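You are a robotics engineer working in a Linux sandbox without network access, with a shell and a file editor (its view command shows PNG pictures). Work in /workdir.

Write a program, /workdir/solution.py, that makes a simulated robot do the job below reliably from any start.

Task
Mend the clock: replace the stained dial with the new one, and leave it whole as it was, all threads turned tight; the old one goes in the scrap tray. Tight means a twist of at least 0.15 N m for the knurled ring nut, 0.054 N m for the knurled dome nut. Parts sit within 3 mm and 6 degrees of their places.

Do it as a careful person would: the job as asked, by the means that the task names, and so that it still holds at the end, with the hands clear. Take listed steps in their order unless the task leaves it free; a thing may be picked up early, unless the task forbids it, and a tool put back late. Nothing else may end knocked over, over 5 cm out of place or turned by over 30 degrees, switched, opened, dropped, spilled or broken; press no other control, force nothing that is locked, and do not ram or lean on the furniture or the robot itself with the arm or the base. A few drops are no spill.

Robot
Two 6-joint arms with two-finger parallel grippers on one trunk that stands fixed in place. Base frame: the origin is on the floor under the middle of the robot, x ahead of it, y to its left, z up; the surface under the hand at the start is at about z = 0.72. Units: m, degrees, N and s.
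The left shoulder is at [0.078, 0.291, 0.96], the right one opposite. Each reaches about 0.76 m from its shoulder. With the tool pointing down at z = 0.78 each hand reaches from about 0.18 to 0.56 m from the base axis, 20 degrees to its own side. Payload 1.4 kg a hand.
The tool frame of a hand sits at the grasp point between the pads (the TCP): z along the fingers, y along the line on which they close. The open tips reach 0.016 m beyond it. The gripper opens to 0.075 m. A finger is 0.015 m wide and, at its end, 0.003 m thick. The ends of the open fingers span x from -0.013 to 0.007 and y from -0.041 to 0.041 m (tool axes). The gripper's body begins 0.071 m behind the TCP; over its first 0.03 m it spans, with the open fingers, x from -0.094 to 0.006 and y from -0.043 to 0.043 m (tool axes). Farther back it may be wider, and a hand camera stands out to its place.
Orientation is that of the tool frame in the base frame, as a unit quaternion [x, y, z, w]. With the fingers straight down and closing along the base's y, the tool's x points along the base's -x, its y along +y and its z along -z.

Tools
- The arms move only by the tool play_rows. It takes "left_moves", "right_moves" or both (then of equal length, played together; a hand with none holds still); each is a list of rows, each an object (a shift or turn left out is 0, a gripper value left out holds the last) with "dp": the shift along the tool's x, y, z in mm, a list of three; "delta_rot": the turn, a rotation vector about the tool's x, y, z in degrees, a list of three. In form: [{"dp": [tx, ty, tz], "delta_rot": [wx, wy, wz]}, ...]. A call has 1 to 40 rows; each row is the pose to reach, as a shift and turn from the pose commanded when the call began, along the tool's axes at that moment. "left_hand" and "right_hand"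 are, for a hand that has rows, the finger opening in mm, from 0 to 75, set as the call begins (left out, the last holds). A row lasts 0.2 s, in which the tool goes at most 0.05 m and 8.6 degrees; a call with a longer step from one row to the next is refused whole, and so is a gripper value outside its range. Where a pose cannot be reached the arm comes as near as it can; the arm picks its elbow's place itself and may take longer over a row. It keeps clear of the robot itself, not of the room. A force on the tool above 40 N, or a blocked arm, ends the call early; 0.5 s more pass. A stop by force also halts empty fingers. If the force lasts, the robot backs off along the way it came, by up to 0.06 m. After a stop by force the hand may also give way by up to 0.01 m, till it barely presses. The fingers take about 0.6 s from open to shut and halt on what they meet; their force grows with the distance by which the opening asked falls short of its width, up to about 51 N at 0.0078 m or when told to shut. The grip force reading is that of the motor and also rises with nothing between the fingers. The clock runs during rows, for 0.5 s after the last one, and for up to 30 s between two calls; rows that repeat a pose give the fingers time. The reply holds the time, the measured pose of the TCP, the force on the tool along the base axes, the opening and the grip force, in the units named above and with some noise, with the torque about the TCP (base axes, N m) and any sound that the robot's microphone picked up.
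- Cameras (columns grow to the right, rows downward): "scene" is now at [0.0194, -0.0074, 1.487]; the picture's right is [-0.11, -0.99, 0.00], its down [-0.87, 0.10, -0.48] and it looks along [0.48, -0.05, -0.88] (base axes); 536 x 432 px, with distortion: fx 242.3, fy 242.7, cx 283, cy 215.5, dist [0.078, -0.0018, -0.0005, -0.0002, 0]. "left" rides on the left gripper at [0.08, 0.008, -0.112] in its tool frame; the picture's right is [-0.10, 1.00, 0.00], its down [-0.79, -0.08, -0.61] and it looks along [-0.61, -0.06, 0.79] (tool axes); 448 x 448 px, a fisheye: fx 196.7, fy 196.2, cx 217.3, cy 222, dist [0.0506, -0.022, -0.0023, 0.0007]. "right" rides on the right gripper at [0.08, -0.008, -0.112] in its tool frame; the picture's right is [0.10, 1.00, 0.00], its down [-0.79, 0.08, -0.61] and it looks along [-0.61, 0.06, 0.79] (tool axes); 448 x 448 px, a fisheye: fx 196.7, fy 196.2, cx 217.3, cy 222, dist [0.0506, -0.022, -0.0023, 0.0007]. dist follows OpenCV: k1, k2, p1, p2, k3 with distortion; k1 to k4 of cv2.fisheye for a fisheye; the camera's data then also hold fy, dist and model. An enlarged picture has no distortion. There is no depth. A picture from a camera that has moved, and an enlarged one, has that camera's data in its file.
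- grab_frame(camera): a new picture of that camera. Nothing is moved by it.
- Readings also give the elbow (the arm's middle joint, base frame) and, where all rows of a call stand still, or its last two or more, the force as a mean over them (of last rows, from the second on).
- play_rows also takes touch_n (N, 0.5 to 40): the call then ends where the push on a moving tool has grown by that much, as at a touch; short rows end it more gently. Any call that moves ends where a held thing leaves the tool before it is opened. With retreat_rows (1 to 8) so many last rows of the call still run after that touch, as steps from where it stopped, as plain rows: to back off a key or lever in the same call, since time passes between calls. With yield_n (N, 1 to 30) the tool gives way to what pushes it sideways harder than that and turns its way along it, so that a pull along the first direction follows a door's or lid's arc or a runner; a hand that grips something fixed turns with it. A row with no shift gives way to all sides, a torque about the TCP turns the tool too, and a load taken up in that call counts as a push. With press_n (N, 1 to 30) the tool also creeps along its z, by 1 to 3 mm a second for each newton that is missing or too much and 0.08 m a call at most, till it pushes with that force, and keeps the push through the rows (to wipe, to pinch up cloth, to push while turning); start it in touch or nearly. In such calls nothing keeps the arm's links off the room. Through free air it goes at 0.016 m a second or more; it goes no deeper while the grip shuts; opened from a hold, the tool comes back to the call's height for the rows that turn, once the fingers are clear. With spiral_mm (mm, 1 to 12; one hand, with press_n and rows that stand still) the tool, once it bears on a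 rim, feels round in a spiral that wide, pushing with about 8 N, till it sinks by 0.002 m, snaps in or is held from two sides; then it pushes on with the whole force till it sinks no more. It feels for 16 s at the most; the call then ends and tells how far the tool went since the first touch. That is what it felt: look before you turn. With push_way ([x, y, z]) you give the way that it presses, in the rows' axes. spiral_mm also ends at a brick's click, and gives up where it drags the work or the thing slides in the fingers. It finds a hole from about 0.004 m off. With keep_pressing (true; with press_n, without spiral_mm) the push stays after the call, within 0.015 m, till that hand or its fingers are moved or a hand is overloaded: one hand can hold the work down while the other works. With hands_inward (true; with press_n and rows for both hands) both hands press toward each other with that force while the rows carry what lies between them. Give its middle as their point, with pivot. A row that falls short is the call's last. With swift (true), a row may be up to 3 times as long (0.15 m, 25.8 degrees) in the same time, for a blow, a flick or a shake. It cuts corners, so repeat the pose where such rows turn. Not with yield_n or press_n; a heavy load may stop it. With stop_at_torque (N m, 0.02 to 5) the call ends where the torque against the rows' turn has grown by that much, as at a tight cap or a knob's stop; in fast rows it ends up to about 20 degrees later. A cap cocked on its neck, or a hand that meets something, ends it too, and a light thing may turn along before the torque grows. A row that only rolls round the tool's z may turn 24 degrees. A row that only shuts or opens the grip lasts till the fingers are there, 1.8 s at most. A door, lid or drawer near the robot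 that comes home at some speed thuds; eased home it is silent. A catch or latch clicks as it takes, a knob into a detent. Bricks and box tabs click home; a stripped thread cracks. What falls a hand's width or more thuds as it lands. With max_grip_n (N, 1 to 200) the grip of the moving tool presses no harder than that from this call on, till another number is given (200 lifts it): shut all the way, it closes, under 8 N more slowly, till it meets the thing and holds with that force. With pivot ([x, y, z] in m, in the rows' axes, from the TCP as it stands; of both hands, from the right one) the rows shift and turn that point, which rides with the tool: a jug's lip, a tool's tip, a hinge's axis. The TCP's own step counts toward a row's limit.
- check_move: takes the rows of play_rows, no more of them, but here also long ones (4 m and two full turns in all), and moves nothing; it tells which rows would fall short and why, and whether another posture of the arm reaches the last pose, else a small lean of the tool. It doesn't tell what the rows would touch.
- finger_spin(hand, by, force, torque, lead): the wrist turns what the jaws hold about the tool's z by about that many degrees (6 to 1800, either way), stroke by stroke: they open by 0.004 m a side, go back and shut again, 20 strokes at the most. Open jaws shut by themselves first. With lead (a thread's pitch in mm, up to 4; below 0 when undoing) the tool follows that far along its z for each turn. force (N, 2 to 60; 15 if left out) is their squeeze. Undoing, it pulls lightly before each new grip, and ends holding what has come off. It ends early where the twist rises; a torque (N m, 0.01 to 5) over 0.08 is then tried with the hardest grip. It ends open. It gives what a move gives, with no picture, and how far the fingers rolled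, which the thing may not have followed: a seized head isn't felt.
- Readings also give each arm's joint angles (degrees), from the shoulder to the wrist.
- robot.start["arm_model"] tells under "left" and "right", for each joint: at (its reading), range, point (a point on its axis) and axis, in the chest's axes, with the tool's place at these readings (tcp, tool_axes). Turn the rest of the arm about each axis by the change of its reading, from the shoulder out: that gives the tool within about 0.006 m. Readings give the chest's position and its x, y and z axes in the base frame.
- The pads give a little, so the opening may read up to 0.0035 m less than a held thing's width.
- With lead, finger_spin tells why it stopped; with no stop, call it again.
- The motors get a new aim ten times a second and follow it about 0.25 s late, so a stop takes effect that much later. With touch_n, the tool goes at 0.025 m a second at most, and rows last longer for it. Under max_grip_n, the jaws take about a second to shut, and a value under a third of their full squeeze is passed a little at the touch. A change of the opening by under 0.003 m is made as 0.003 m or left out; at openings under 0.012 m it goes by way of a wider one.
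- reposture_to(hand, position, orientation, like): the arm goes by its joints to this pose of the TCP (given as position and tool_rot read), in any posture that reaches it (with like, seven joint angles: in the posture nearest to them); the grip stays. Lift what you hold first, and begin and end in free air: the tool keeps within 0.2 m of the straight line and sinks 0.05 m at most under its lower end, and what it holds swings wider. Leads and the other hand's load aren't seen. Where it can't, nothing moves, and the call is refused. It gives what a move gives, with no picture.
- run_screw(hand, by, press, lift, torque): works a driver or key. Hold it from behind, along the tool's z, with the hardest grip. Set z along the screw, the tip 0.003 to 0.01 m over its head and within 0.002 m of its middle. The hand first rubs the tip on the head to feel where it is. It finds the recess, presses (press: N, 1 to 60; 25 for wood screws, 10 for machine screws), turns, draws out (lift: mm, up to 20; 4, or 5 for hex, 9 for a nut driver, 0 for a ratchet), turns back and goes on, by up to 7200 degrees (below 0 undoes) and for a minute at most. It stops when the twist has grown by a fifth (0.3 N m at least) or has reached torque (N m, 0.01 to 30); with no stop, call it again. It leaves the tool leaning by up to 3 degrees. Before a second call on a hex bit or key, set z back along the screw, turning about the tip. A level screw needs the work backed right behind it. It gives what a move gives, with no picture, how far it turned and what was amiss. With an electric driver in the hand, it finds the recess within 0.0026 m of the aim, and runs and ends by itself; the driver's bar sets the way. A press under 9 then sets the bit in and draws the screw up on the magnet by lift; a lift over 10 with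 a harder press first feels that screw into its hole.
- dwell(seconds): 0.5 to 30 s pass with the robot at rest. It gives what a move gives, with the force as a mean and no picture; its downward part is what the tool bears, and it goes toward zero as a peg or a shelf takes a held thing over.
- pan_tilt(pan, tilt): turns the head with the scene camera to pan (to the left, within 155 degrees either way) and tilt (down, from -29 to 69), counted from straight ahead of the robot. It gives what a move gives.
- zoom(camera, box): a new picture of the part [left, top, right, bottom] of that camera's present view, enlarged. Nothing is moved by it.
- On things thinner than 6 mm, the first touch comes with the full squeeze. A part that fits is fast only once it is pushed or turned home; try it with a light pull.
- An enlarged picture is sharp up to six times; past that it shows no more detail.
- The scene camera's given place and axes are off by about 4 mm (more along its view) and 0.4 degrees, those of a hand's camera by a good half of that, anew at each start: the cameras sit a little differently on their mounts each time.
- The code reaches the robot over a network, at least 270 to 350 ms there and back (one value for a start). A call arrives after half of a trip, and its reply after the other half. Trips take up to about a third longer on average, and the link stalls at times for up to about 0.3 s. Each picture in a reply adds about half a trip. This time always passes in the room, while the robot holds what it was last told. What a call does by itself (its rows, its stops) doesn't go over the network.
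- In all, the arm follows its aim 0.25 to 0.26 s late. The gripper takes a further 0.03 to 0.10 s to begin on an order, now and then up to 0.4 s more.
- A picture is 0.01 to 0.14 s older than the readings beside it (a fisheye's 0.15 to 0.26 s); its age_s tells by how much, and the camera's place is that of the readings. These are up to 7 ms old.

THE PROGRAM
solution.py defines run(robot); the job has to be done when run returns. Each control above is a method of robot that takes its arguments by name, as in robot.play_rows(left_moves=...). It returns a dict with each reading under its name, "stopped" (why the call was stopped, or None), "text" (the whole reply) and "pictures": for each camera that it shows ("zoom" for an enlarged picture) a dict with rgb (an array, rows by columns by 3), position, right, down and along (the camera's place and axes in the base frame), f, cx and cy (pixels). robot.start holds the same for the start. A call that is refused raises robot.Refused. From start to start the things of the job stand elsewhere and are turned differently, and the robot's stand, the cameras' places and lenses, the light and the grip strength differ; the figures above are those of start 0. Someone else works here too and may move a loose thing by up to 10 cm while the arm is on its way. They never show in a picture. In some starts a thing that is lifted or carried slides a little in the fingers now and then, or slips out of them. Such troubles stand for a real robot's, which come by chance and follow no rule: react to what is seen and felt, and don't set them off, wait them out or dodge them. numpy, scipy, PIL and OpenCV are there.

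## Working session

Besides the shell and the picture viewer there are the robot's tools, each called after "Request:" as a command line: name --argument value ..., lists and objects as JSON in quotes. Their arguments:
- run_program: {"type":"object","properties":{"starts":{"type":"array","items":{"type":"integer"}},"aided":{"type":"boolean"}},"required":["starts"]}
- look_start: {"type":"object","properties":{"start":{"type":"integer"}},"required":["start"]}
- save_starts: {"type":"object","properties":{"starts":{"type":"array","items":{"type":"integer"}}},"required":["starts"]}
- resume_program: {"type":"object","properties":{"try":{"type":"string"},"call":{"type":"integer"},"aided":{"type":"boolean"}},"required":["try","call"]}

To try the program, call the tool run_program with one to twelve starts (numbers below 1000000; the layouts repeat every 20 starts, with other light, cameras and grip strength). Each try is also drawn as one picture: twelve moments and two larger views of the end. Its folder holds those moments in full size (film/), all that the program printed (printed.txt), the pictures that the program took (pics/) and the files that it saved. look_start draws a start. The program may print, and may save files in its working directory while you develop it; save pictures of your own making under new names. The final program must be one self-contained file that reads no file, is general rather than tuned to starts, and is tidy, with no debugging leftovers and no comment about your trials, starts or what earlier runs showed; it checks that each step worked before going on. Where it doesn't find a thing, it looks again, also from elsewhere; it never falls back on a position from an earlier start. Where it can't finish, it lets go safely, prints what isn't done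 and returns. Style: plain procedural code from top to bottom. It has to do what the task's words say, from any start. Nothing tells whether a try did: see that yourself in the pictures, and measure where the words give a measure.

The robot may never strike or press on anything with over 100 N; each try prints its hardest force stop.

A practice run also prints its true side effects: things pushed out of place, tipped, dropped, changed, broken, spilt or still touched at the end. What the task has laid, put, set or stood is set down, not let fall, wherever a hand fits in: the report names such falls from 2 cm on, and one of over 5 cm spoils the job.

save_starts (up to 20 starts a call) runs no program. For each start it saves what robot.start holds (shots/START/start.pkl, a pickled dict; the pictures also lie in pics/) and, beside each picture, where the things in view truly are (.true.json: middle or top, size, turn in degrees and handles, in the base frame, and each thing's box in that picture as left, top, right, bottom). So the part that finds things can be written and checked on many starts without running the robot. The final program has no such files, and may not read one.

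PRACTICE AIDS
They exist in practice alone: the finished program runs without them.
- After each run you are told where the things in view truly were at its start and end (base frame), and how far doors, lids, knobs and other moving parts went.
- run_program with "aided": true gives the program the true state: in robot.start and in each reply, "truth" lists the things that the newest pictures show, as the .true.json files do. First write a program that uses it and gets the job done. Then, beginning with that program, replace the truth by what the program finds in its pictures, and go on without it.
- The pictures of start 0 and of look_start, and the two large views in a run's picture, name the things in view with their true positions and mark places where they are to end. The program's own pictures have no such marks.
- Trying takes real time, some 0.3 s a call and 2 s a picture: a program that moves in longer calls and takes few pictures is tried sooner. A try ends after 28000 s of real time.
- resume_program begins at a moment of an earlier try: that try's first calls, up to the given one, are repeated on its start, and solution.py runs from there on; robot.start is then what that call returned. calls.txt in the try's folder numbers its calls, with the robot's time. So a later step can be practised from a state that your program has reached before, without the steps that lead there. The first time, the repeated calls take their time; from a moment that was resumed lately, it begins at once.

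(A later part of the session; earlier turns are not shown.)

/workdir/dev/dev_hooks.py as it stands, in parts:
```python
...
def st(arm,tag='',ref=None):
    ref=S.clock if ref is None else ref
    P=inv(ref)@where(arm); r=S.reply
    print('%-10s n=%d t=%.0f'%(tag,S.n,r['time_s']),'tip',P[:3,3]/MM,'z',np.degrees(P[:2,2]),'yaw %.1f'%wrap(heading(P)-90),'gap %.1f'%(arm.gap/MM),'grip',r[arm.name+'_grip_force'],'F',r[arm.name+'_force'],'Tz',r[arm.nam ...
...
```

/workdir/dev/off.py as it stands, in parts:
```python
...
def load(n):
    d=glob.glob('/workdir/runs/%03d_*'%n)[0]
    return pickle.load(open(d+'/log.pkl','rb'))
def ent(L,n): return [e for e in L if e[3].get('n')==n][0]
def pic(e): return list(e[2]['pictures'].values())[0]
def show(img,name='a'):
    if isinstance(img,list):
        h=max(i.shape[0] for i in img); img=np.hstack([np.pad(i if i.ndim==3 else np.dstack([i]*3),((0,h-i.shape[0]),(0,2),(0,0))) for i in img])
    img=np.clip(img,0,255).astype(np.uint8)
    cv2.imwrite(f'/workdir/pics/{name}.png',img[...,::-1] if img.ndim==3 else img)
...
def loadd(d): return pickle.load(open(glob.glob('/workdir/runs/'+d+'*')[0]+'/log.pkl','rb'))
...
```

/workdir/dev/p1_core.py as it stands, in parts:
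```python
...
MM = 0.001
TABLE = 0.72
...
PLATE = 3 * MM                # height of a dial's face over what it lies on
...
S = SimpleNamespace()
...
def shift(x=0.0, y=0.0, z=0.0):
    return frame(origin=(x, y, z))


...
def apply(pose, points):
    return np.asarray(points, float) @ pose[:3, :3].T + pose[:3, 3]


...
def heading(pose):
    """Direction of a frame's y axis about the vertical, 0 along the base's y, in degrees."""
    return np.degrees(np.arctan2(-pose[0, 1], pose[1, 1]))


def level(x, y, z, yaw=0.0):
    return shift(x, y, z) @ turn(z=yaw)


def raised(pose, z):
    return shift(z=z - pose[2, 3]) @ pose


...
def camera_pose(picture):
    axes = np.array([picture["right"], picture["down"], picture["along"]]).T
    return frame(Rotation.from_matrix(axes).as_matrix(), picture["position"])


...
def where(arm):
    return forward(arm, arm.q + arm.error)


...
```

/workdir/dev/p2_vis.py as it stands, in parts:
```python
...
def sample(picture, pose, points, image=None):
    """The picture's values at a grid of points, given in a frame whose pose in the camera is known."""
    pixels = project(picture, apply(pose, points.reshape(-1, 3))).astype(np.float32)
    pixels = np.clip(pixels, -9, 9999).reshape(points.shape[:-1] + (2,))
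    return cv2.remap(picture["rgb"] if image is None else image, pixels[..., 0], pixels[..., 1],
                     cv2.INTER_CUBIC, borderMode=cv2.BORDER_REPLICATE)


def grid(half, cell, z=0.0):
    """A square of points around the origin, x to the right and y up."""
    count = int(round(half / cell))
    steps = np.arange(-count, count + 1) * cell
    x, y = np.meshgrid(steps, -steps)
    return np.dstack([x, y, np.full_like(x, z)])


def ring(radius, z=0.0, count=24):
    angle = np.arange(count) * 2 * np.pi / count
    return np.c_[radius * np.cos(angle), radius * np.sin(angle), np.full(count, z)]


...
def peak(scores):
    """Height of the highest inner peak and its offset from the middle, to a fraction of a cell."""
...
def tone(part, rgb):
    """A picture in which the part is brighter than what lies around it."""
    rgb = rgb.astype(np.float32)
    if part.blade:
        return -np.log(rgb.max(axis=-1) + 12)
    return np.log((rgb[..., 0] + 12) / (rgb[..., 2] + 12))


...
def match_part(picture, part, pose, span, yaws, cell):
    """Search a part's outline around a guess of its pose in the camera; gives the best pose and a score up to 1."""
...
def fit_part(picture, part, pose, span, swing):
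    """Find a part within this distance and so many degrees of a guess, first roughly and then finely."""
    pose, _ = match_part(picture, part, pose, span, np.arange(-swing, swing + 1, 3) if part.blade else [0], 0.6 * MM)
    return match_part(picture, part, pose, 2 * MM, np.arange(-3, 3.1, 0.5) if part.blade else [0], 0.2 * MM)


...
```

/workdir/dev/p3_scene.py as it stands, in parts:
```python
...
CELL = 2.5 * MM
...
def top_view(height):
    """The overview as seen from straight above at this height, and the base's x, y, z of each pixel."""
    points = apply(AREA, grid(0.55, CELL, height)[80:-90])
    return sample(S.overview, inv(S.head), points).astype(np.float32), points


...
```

View /workdir/pics/a.png

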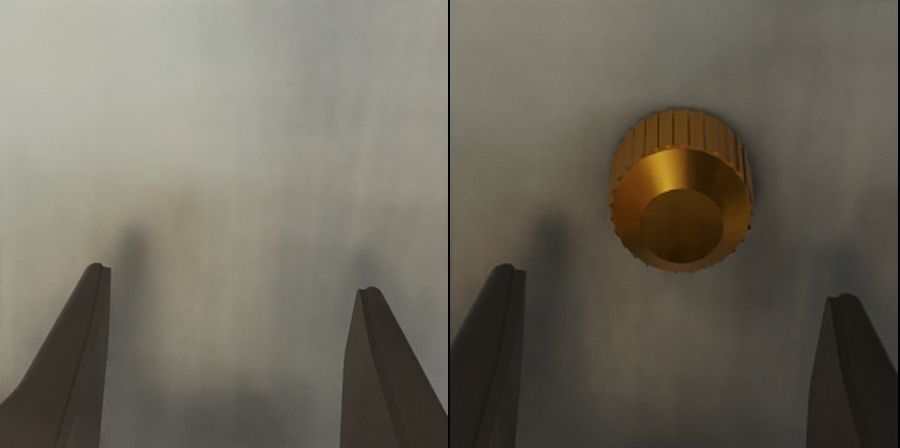

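```bash
cd /workdir; cat dev/e15.py; python3 - <<'E'
import sys; sys.path.insert(0,'dev')
from off import *
L=loadd('025_start2')
for n in (371,372):
    e=ent(L,n); print(n,e[2]['time_s'],[(t.get('centre'),t.get('yaw')) for t in e[2].get('truth',[]) if 'dome' in t['name']])
import collections
C=collections.Counter()
for d in sorted(glob.glob('/workdir/runs/0[12]*')):
    try: L=pickle.load(open(d+'/log.pkl','rb'))
    except Exception as ex: continue
    for e in L:
        r=e[2]
        if r.get('stopped'): C[(os.path.basename(d),str(r['stopped'])[:110],tuple(e[4][:2]) if len(e)>4 else ())]+=1
        for l in r.get('text','').split('\n'):
            if l.startswith('heard'): C[(l[:60],)]+=1
for k,v in C.items(): print(v,k)
E
grep -h "^pull" runs/018_start*/dbg.txt runs/019*/dbg.txt | cut -c1-150
```

```text
def main(robot):
    restore(robot,CK); arm=S.arm; part=S.parts[2]
    o=[a for a in S.arms.values() if a is not arm][0]
    rest(arm)
    az=0 if o.name=='left' else 180
    g=hold(S.clock@turn(z=az)@shift(-0.031)@turn(y=-45),0,az,0)
    travel(o,shift(z=0.07)@g,gap=0)
    say('look',look(o,S.clock,25*MM))
    move(o,shift(z=0.025)@g); look(o,S.clock)
    home(o,shift(z=0.008)@g,S.clock,side=2*MM,up=3*MM)
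    for d in (0,-6,-12,-20):
        move(o,shift(z=d*MM)@g,step=3*MM); dbg('press',d,'case',arm=o)
    snap(o,60*MM)
    come_over(arm); dbg('over',arm=arm)
    move(arm,hold(S.clock,ABOVE-10*MM),gap=part.width+8*MM); look(arm,S.clock); dbg('40',arm=arm)
    z=part.seat+DEPTH
    move(arm,hold(S.clock,0.025)); dbg('25',arm=arm); dbg('holder',arm=o)
    home(arm,hold(S.clock,z),S.clock); dbg('home',arm=arm); dbg('holder',arm=o)
    take_overview(); zoom('scene',apply(inv(S.head)@S.clock@shift(z=0.06),ring(0.15)))
    fingers(arm,0,6,max_grip_n=200); before=height(arm)
    for lift in range(10,70,4):
        move(arm,hold(S.clock,z+lift*MM),step=3*MM); dbg('pull',lift,'case',arm=arm); dbg('    holder',arm=o)
        if height(arm)>before+6*MM: break
371 832.5 [([0.285, -0.137, 0.726], -146.0)]
372 834.1 [([0.281, -0.059, 0.726], -143.0)]
1 ('010_start2', 'stopped in row 18 (right hand): the force on the tool changed by as much as was asked; the commanded pose now ', ('move', 'play'))
1 ('010_start2', 'stopped in row 11 (right hand): the force on the tool changed by as much as was asked; the commanded pose now ', ('move', 'play'))
1 ('010_start5', 'stopped in row 15 (right hand): the force on the tool changed by as much as was asked; the commanded pose now ', ('move', 'play'))
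1 ('010_start5', 'stopped in row 11 (right hand): the force on the tool changed by as much as was asked; the commanded pose now ', ('move', 'play'))
1 ('012_start2', 'stopped in row 15 (right hand): the force on the tool changed by as much as was asked; the commanded pose now ', ('move', 'play'))
13 ('heard: pop',)
1 ('016_start2', 'stopped in row 12 (right hand): the held thing left the tool; the commanded pose is now the measured one', ('unscrew', 'swing'))
1 ('016_start2', 'stopped in row 16 (right hand): the held thing left the tool; the commanded pose is now the measured one', ('unscrew', 'swing'))
3 ('016_start2', 'stopped in row 17 (right hand): the held thing left the tool; the commanded pose is now the measured one', ('unscrew', 'swing'))
3 ('016_start2', 'stopped in row 13 (right hand): the held thing left the tool; the commanded pose is now the measured one', ('unscrew', 'swing'))
1 ('016_start2', 'stopped in row 11 (right hand): the held thing left the tool; the commanded pose is now the measured one', ('unscrew', 'swing'))
1 ('016_start2', 'stopped in row 15 (right hand): the held thing left the tool; the commanded pose is now the measured one', ('unscrew', 'swing'))
2 ('016_start2', 'stopped in row 14 (right hand): the held thing left the tool; the commanded pose is now the measured one', ('unscrew', 'swing'))
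1 ('016_start2', 'stopped in row 9 (right hand): the held thing left the tool; the commanded pose is now the measured one', ('unscrew', 'swing'))
1 ('016_start2', 'stopped in row 8 (right hand): the held thing left the tool; the commanded pose is now the measured one', ('unscrew', 'swing'))
1 ('016_start2', 'stopped in row 18 (right hand): the held thing left the tool; the commanded pose is now the measured one', ('unscrew', 'swing'))
2 ('heard: thud',)
1 ('018_start5', 'stopped in row 4 (right hand): the force on the tool passed its limit at 93 N (the readings are from after the', ('park', 'move'))
1 ('018_start5', 'stopped in row 9 (right hand): the force on the tool passed its limit at 46 N (the readings are from after the', ('park', 'move'))
1 ('018_start5', 'stopped in row 5 (right hand): the force on the tool passed its limit at 48 N (the readings are from after the', ('park', 'move'))
1 ('024_start2', 'stopped in row 8 (right hand): the torque grew by the amount asked; the commanded pose is now the measured one', ('play',))
3 ('heard: snap',)
pull n95 t226 [ 0.2 -0.3 27.8] tilt [-0.   7.4] gap 11.9 F [-2.0, 0.3, -0.7] T 0.01 lag6 -0.3 10 16.6
pull n113 t255 [-0.1 -1.3  8.2] tilt [-0.   7.5] gap 14.8 F [-5.8, 4.4, -8.2] T 0.06 lag6 -0.1 10 6.6
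pull n114 t257 [-1.7  0.8 18.3] tilt [-0.1  7.9] gap 14.8 F [-3.7, 2.1, -0.9] T 0.03 lag6 -0.1 16 6.6
pull n70 t177 [-0.3 -2.  18.8] tilt [-0.1 -0.6] gap 11.8 F [-4.8, -1.1, -7.7] T 0.01 lag6 -0.0 10 17.3
pull n71 t178 [-1.9  0.6 33.2] tilt [-0.2 -0.1] gap 11.8 F [-1.3, -0.6, -0.9] T 0.02 lag6 -0.1 16 17.3
pull n87 t204 [ 0.  -1.  10.6] tilt [ 0.3 -0.3] gap 14.7 F [-1.3, -0.8, -7.6] T 0.06 lag6 -0.4 10 9.0
pull n88 t205 [ 0.  -1.1 10.9] tilt [ 0.2 -0.3] gap 14.7 F [-4.0, -1.3, -9.0] T 0.02 lag6 -0.4 16 9.0
pull n89 t207 [ 0.2 -1.  11.2] tilt [ 0.2 -0.3] gap 14.7 F [-2.8, -0.9, -9.8] T 0.00 lag6 -0.4 22 9.0
pull n90 t208 [ 0.4 -1.1 11.6] tilt [ 0.3 -0.3] gap 14.7 F [-5.1, -2.1, -13.1] T 0.01 lag6 -0.4 28 9.0
pull n91 t209 [ 1.1 -2.4 13.7] tilt [ 0.7 -0.7] gap 14.7 F [-4.5, -2.1, -14.2] T 0.00 lag6 -0.4 34 9.0
pull n92 t210 [ 1.8 -2.7 16.5] tilt [ 0.9 -0.9] gap 14.7 F [-4.4, -0.5, -14.9] T 0.04 lag6 -0.4 40 9.0
pull n87 t198 [ 0.4  1.1 28. ] tilt [0.  0.3] gap 11.8 F [0.1, 0.6, -0.9] T 0.00 lag6 0.2 10 19.1
pull n107 t230 [ 1.3 -2.  10.5] tilt [ 0.2 -0.3] gap 14.8 F [-4.7, -1.1, -8.8] T 0.03 lag6 -0.3 10 8.7
pull n108 t231 [ 1.2 -2.  11. ] tilt [ 0.3 -0.5] gap 14.8 F [-4.1, -1.4, -11.9] T 0.00 lag6 -0.3 16 8.7
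pull n109 t232 [-0.9  1.4 33.7] tilt [ 0.1 -0.1] gap 14.8 F [-0.8, -1.0, -1.7] T 0.04 lag6 -0.2 22 8.7
pull n65 t175 [-0.   0.2 30.8] tilt [ 0.1 -0.1] gap 11.7 F [-0.3, -0.4, -1.9] T 0.00 lag6 0.4 10 17.4
pull n81 t201 [ 0.9 -0.6 10.7] tilt [ 0.2 -0.1] gap 14.7 F [0.6, 1.3, -8.6] T 0.01 lag6 0.2 10 9.5
pull n82 t202 [ 0.9 -0.7 11. ] tilt [ 0.2 -0.1] gap 14.7 F [1.3, 0.9, -11.8] T 0.01 lag6 0.2 16 9.5
pull n83 t203 [ 1.1 -0.7 11.2] tilt [ 0.2 -0.1] gap 14.7 F [0.8, 0.6, -12.9] T 0.00 lag6 0.2 22 9.5
pull n84 t204 [ 4.4 -1.2 12.4] tilt [ 1.  -0.2] gap 14.7 F [0.4, 0.5, -15.9] T 0.01 lag6 0.2 28 9.5
pull n85 t206 [ 5.4 -1.9 16.8] tilt [ 1.4 -0.4] gap 14.7 F [-0.4, 0.1, -16.1] T 0.00 lag6 0.2 34 9.5
pull n98 t225 [ 0.8 -1.3 11.6] tilt [ 0.3 -0.1] gap 14.7 F [-2.1, 0.5, -8.3] T 0.00 lag6 -0.0 10 [0.314, -0.09] yaw -90.0 tilt 0 z 0.72
pull n99 t226 [ 1.  -1.3 11.6] tilt [ 0.3 -0.2] gap 14.7 F [-1.3, 1.4, -9.7] T 0.02 lag6 0.0 14 [0.314, -0.09] yaw -90.0 tilt 0 z 0.72
pull n100 t227 [ 1.  -1.3 11.8] tilt [ 0.3 -0.2] gap 14.7 F [-1.1, 1.5, -11.6] T 0.02 lag6 0.0 18 [0.314, -0.09] yaw -90.0 tilt 0 z 0.72
pull n101 t228 [ 1.  -1.3 12.1] tilt [ 0.3 -0.1] gap 14.7 F [-1.4, 1.0, -13.6] T 0.01 lag6 0.0 22 [0.314, -0.09] yaw -90.0 tilt 0 z 0.72
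pull n102 t230 [-1.2  2.4 37.3] tilt [-0.2  0.7] gap 14.7 F [-1.3, -0.4, -1.6] T 0.03 lag6 0.1 26 [0.314, -0.09] yaw -90.0 tilt 0 z 0.72
```

```bash
cd /workdir; python3 - <<'E'
import sys,time; sys.path.insert(0,'dev')
from off import *
ims=[]
for d in ('018_start0','018_start2'):
    L=loadd(d)
    for e in L:
        if e[0]=='zoom' and e[1]['camera']=='scene' and e[3]['n']>100:
            p=pic(e); st=e[3]; print(d,st['n'],p['rgb'].shape,p['f'])
            ims.append(p['rgb'])
            head=camera_pose(p)
            for part in st['parts']:
                t=time.time()
                pose,score=match_part(p,part,inv(head)@raised(st['clock']@shift(y=-0.06),TABLE),0.11,np.arange(0,360,10) if part.blade else [0],0.8*MM)
                pose2,score2=fit_part(p,part,pose,3*MM,6)
                print(part.name,'%.2f %.2f'%(score,score2),((head@pose2)[:2,3]-part.pose[:2,3])/MM,heading(head@pose2)-heading(part.pose),'%.1fs'%(time.time()-t))
show(ims)
E
```

```text
018_start0 210 (434, 536, 3) 1943.4
dome nut 0.61 0.54 [ 9.6  -6.39] 0.0 0.1s
minute hand 0.46 0.32 [92.94 86.33] 183.0 0.6s
hour hand 0.52 0.41 [10.25 -2.33] 0.5000000000000284 0.5s
ring nut 0.24 0.15 [87.8  26.99] 0.0 0.1s
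018_start2 202 (434, 536, 3) 1855.4
dome nut 0.40 0.29 [ 68.66 -34.65] -44.99999999999999 0.0s
minute hand 0.43 0.30 [140.41 177.85] 41.499999999999986 0.7s
hour hand 0.33 0.21 [83.83 56.11] -56.99999999999999 0.6s
ring nut 0.30 0.21 [-29.    60.84] 0.0 0.1s
```

View /workdir/pics/a.png

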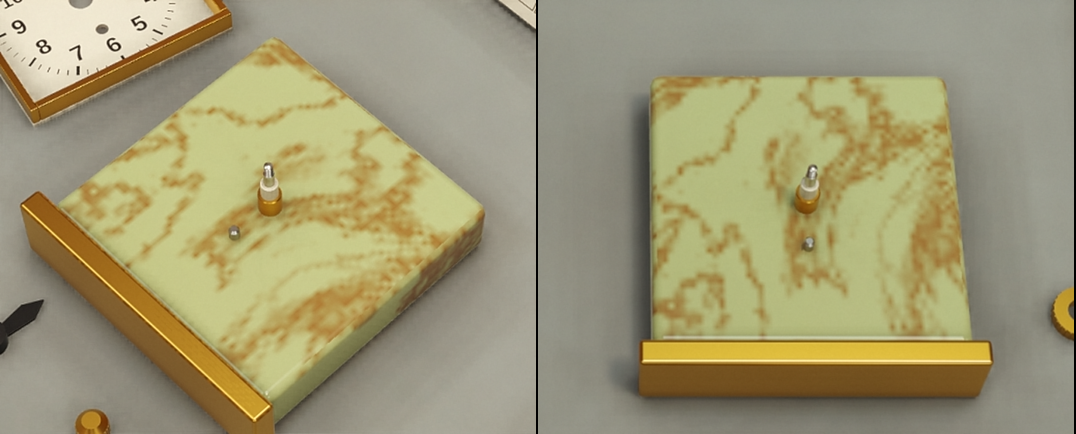

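```bash
cd /workdir; python3 - <<'E'
import sys,time; sys.path.insert(0,'dev')
from off import *
ims=[]
for d in ('018_start0','018_start2'):
    L=loadd(d)
    e=[e for e in L if e[0]=='grab_frame'][-1]; st=e[3]
    S.overview=pic(e); S.head=camera_pose(S.overview)
    for part in st['parts']:
        view,points=top_view(TABLE+part.height/2)
        spots=cv2.GaussianBlur(tone(part,view),(0,0),1.2)
        rim=[np.roll(spots,(round(y),round(x)),(0,1)) for x,y,_ in ring((part.width/2+10*MM)/CELL,count=16)]
        worth=spots-np.percentile(rim,80,axis=0)
        dist=norm(points[...,:2]-st['clock'][:2,3],axis=2)
        worth[dist>0.35]=0
        out=[]
        if part.name in('dome nut','hour hand'): ims.append(np.vstack([view[60:,60:380],np.dstack([np.clip(worth*200,0,255)]*3)[60:,60:380]]))
        for _ in range(6):
            i=np.unravel_index(worth.argmax(),worth.shape)
            near=min(st['parts'],key=lambda p:norm(p.pose[:2,3]-points[i][:2]))
            dd=norm(near.pose[:2,3]-points[i][:2])/MM
            out.append('%.2f %s'%(worth[i],near.name[:4]+'%.0f'%dd if dd<40 else '-'))
            worth[norm(points-points[i],axis=2)<0.02]=0
        print(d,part.name,out)
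show(ims)
E
```

```text
018_start0 dome nut ['0.68 ring6', '0.67 dome13', '0.54 -', '0.47 -', '0.46 -', '0.45 -']
018_start0 minute hand ['0.80 hour29', '0.69 hour8', '0.64 minu12', '0.56 -', '0.51 -', '0.40 -']
018_start0 hour hand ['0.80 hour29', '0.71 hour8', '0.66 minu12', '0.54 -', '0.52 minu38', '0.42 -']
018_start0 ring nut ['0.83 ring7', '0.69 -', '0.67 dome13', '0.66 -', '0.62 -', '0.59 -']
018_start2 dome nut ['0.65 ring5', '0.57 -', '0.48 -', '0.47 -', '0.46 -', '0.45 -']
018_start2 minute hand ['0.56 minu10', '0.47 -', '0.39 hour7', '0.38 minu19', '0.34 -', '0.30 -']
018_start2 hour hand ['0.57 minu13', '0.48 -', '0.40 hour6', '0.38 -', '0.37 minu22', '0.36 -']
018_start2 ring nut ['0.84 ring5', '0.57 -', '0.55 -', '0.53 -', '0.49 -', '0.47 -']
```

View /workdir/pics/a.png

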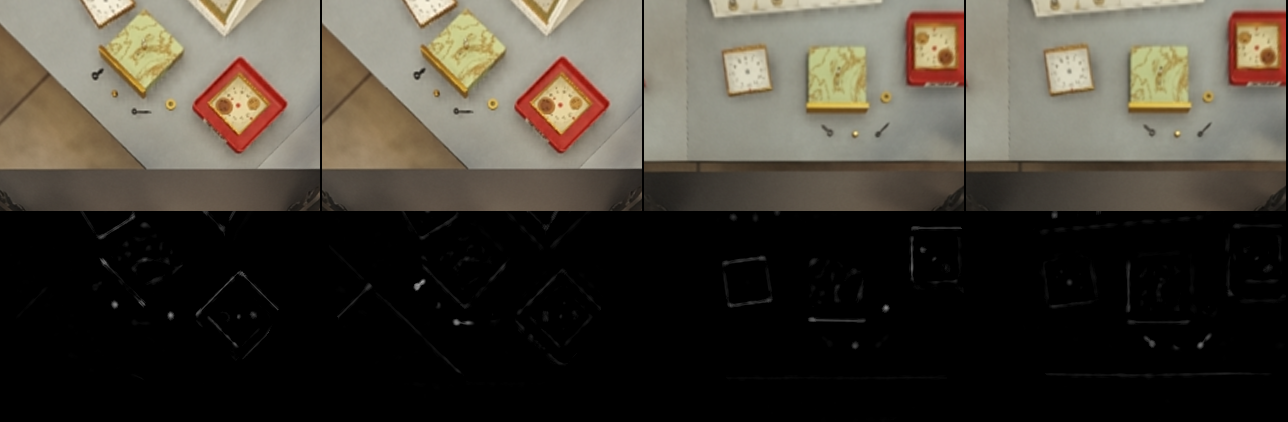

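```bash
cd /workdir; cat > dev/a13.py <<'E'
import sys,time; sys.path.insert(0,'/workdir/dev')
from off import *
CELLV=0.5*MM
def veins(picture,pose,half):
    rgb=sample(picture,pose,grid(half,CELLV)).astype(np.float32)+12
    return np.log(rgb[...,0]/rgb[...,1])
ims=[]
for d,ns,hs in (('018_start0',210,(223,225)),('018_start2',202,(237,239))):
    L=loadd(d); e=ent(L,ns); st=e[3]; p=pic(e)
    top=st['clock']@shift(z=-PLATE)
    ref=veins(p,inv(camera_pose(p))@top,0.066)
    row=[sample(p,inv(camera_pose(p))@top,grid(0.085,CELLV))]
    for n in hs:
        e=ent(L,n); st=e[3]; arm=st['arms'][st['carrier']]; p=pic(e)
        cam=inv(where(arm)@arm.eye)@top
        v=sample(p,cam,grid(0.085,CELLV)).copy()
        pts=apply(inv(st['held'])@inv(where(arm))@top,grid(0.085,CELLV)); eye=(inv(st['held'])@arm.eye)[:3,3]
        hid=np.zeros(v.shape[:2],bool)
        for z in (-3*MM,9*MM):
            at=eye+(pts-eye)*((z-eye[2])/(pts[...,2:]-eye[2]))
            hid|=np.abs(at[...,:2]).max(axis=2)<57*MM
        v[cv2.Canny(hid.astype(np.uint8)*255,50,100)>0]=(0,0,255)
        row.append(v)
        r=ent(L,n-1)[2]; t={x['name']:x for x in r['truth'] if 'centre' in x}
        print(d,n,t['new dial']['centre'],t['new dial']['yaw'],t['new dial']['foot_top_z'],'believed',(inv(st['clock'])@where(arm)@st['held'])[:3,3]/MM,heading(inv(st['clock'])@where(arm)@st['held']),[ (k,x['centre'],x['yaw']) for k,x in t.items() if 'case' in k])
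    ims.append(np.hstack(row))
show(np.vstack(ims))
E
python3 dev/a13.py
```

```text
018_start0 223 [0.475, 0.028, 0.823] -135.0 [0.814, 0.832] believed [-0.92 -3.11 59.69] -0.03712881440311457 [('onyx clock case', [0.476, 0.033, 0.752], -135.0)]
018_start0 225 [0.479, 0.026, 0.81] -135.0 [0.802, 0.819] believed [-1.26 -0.16 46.58] -0.06425638093670354 [('onyx clock case', [0.476, 0.033, 0.752], -135.0)]
018_start2 237 [0.409, -0.087, 0.815] -89.0 [0.807, 0.822] believed [-0.19  1.26 62.55] 0.6440237965898115 [('onyx clock case', [0.414, -0.09, 0.752], -90.0)]
018_start2 239 [0.408, -0.09, 0.798] -90.0 [0.79, 0.805] believed [ 1.9   0.14 44.05] 0.2394665413302658 [('onyx clock case', [0.414, -0.09, 0.752], -90.0)]
```

View /workdir/pics/a.png

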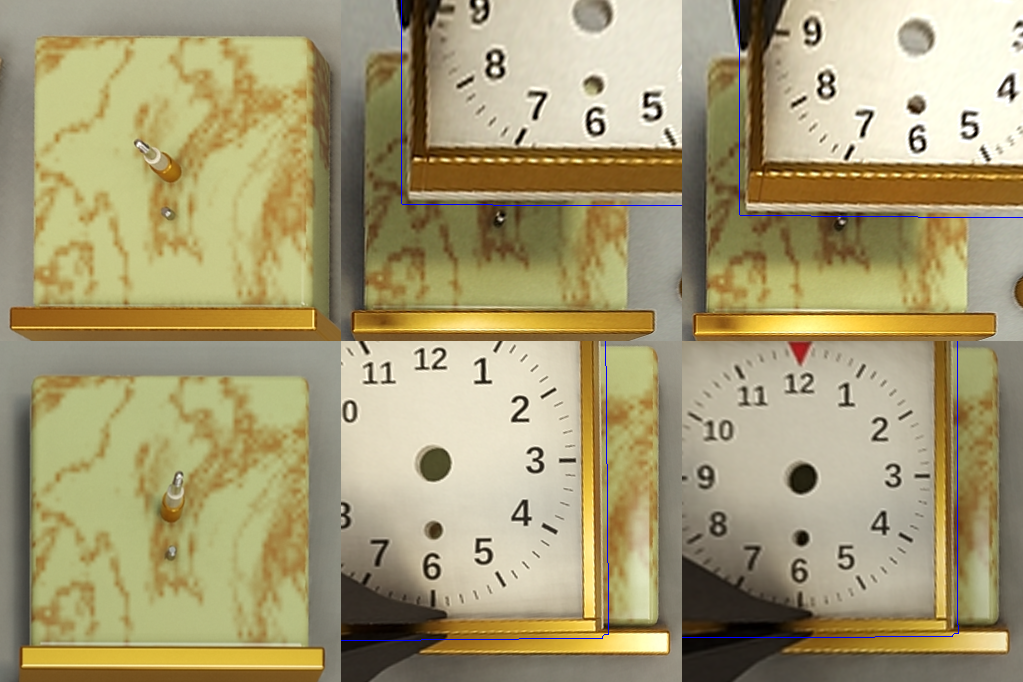

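```bash
cd /workdir; cat > dev/a13.py <<'E'
import sys,time; sys.path.insert(0,'/workdir/dev')
from off import *
def veins(picture, top, half):
    """The onyx's orange veins as seen from above at 1 mm a pixel; top is the pose of its surface in the camera."""
    rgb = cv2.blur(sample(picture, top, grid(half, MM / 3)).astype(np.float32), (3, 3))[::3, ::3] + 12
    return np.log(rgb[..., 0] / rgb[..., 1])


def match_veins(picture, top, held, span):
    """Correlate the learnt veins with what a picture shows beside a held dial; gives a score and the surface's pose."""
    points = apply(inv(held) @ top, grid(66 * MM + span, MM))
    eye = inv(held)[:3, 3]
    free = np.ones(points.shape[:2], np.float32)
    for z in (-PLATE, 9 * MM):
        crossing = eye + (points - eye) * (z - eye[2]) / (points[..., 2:] - eye[2])
        free *= np.abs(crossing[..., :2]).max(axis=2) > 58 * MM
    free *= (points[..., :2] @ eye[:2] > 0)
    view = veins(picture, top, 66 * MM + span) * free
    known = (norm(grid(66 * MM, MM), axis=2) > 12 * MM).astype(np.float32)
    learnt = S.veins * known
    count, a, aa, b, bb, ab = (cv2.matchTemplate(image, pattern, cv2.TM_CCORR) for image, pattern in (
        (free, known), (view, known), (view ** 2, known), (free, learnt), (free, learnt ** 2), (view, learnt)))
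    count = np.maximum(count, 1)
    spread = np.maximum(aa - a * a / count, 0) * np.maximum(bb - b * b / count, 0)
    score, dx, dy = peak((ab - a * b / count) / np.sqrt(spread + 1.0))
    return score, top @ shift(dx * MM, -dy * MM)

for d,ns,hs in (('018_start0',210,(223,225)),('018_start2',202,(237,239))):
    L=loadd(d); e=ent(L,ns); st=e[3]; p=pic(e)
    top0=st['clock']@shift(z=-PLATE)
    S.veins=veins(p,inv(camera_pose(p))@top0,0.066)
    for n in hs:
        e=ent(L,n); st=e[3]; arm=st['arms'][st['carrier']]; p=pic(e)
        top=inv(where(arm)@arm.eye)@top0; held=inv(arm.eye)@st['held']; t=time.time()
        for span,rise,swing in ((22*MM,5*MM,1.5),(5*MM,1.5*MM,0.5)):
            res=[match_veins(p,top@level(0,0,i*rise,j*swing),held,span) for i in range(-2,3) for j in range(-2,3)]
            score,top=max(res,key=lambda r:r[0])
            rel=inv(top@shift(z=PLATE))@held
            print(d,n,'%.2f'%score,'dial in clock frame',rel[:3,3]/MM,'%.1f'%heading(rel),'%.1fs'%(time.time()-t))
        r=ent(L,n-1)[2]; t={x['name']:x for x in r['truth'] if 'centre' in x}
        c=t['onyx clock case']; C=level(*c['centre'][:2],0.753,c['yaw'])@shift(y=0.006)
        print('      truth',apply(inv(C),t['new dial']['centre'])/MM-[0,0,4], t['new dial']['yaw']-c['yaw'],t['new dial']['tilt'])
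E
python3 dev/a13.py
```

```text
018_start0 223 0.91 dial in clock frame [ 2.37 -5.73 69.69] -0.0 0.8s
018_start0 223 0.94 dial in clock frame [ 3.14 -3.96 66.69] -0.0 1.4s
      truth [ 4.24 -3.17 66.  ] 0.0 2
018_start0 225 0.89 dial in clock frame [ 1.67 -1.45 56.58] -0.1 0.8s
018_start0 225 0.92 dial in clock frame [ 2.55  0.42 53.58] -0.1 1.4s
      truth [ 2.83  1.07 53.  ] 0.0 1
018_start2 237 0.91 dial in clock frame [ -3.29 -11.02  57.55] 0.6 0.7s
018_start2 237 0.92 dial in clock frame [ -3.32 -11.04  57.55] 0.6 1.2s
      truth [ -3. -11.  58.] 1.0 0
018_start2 239 0.91 dial in clock frame [ -0.38 -13.85  44.05] 0.2 0.7s
018_start2 239 0.92 dial in clock frame [ -0.5  -13.21  42.55] 0.2 1.2s
      truth [  0. -12.  41.] 0.0 0
```

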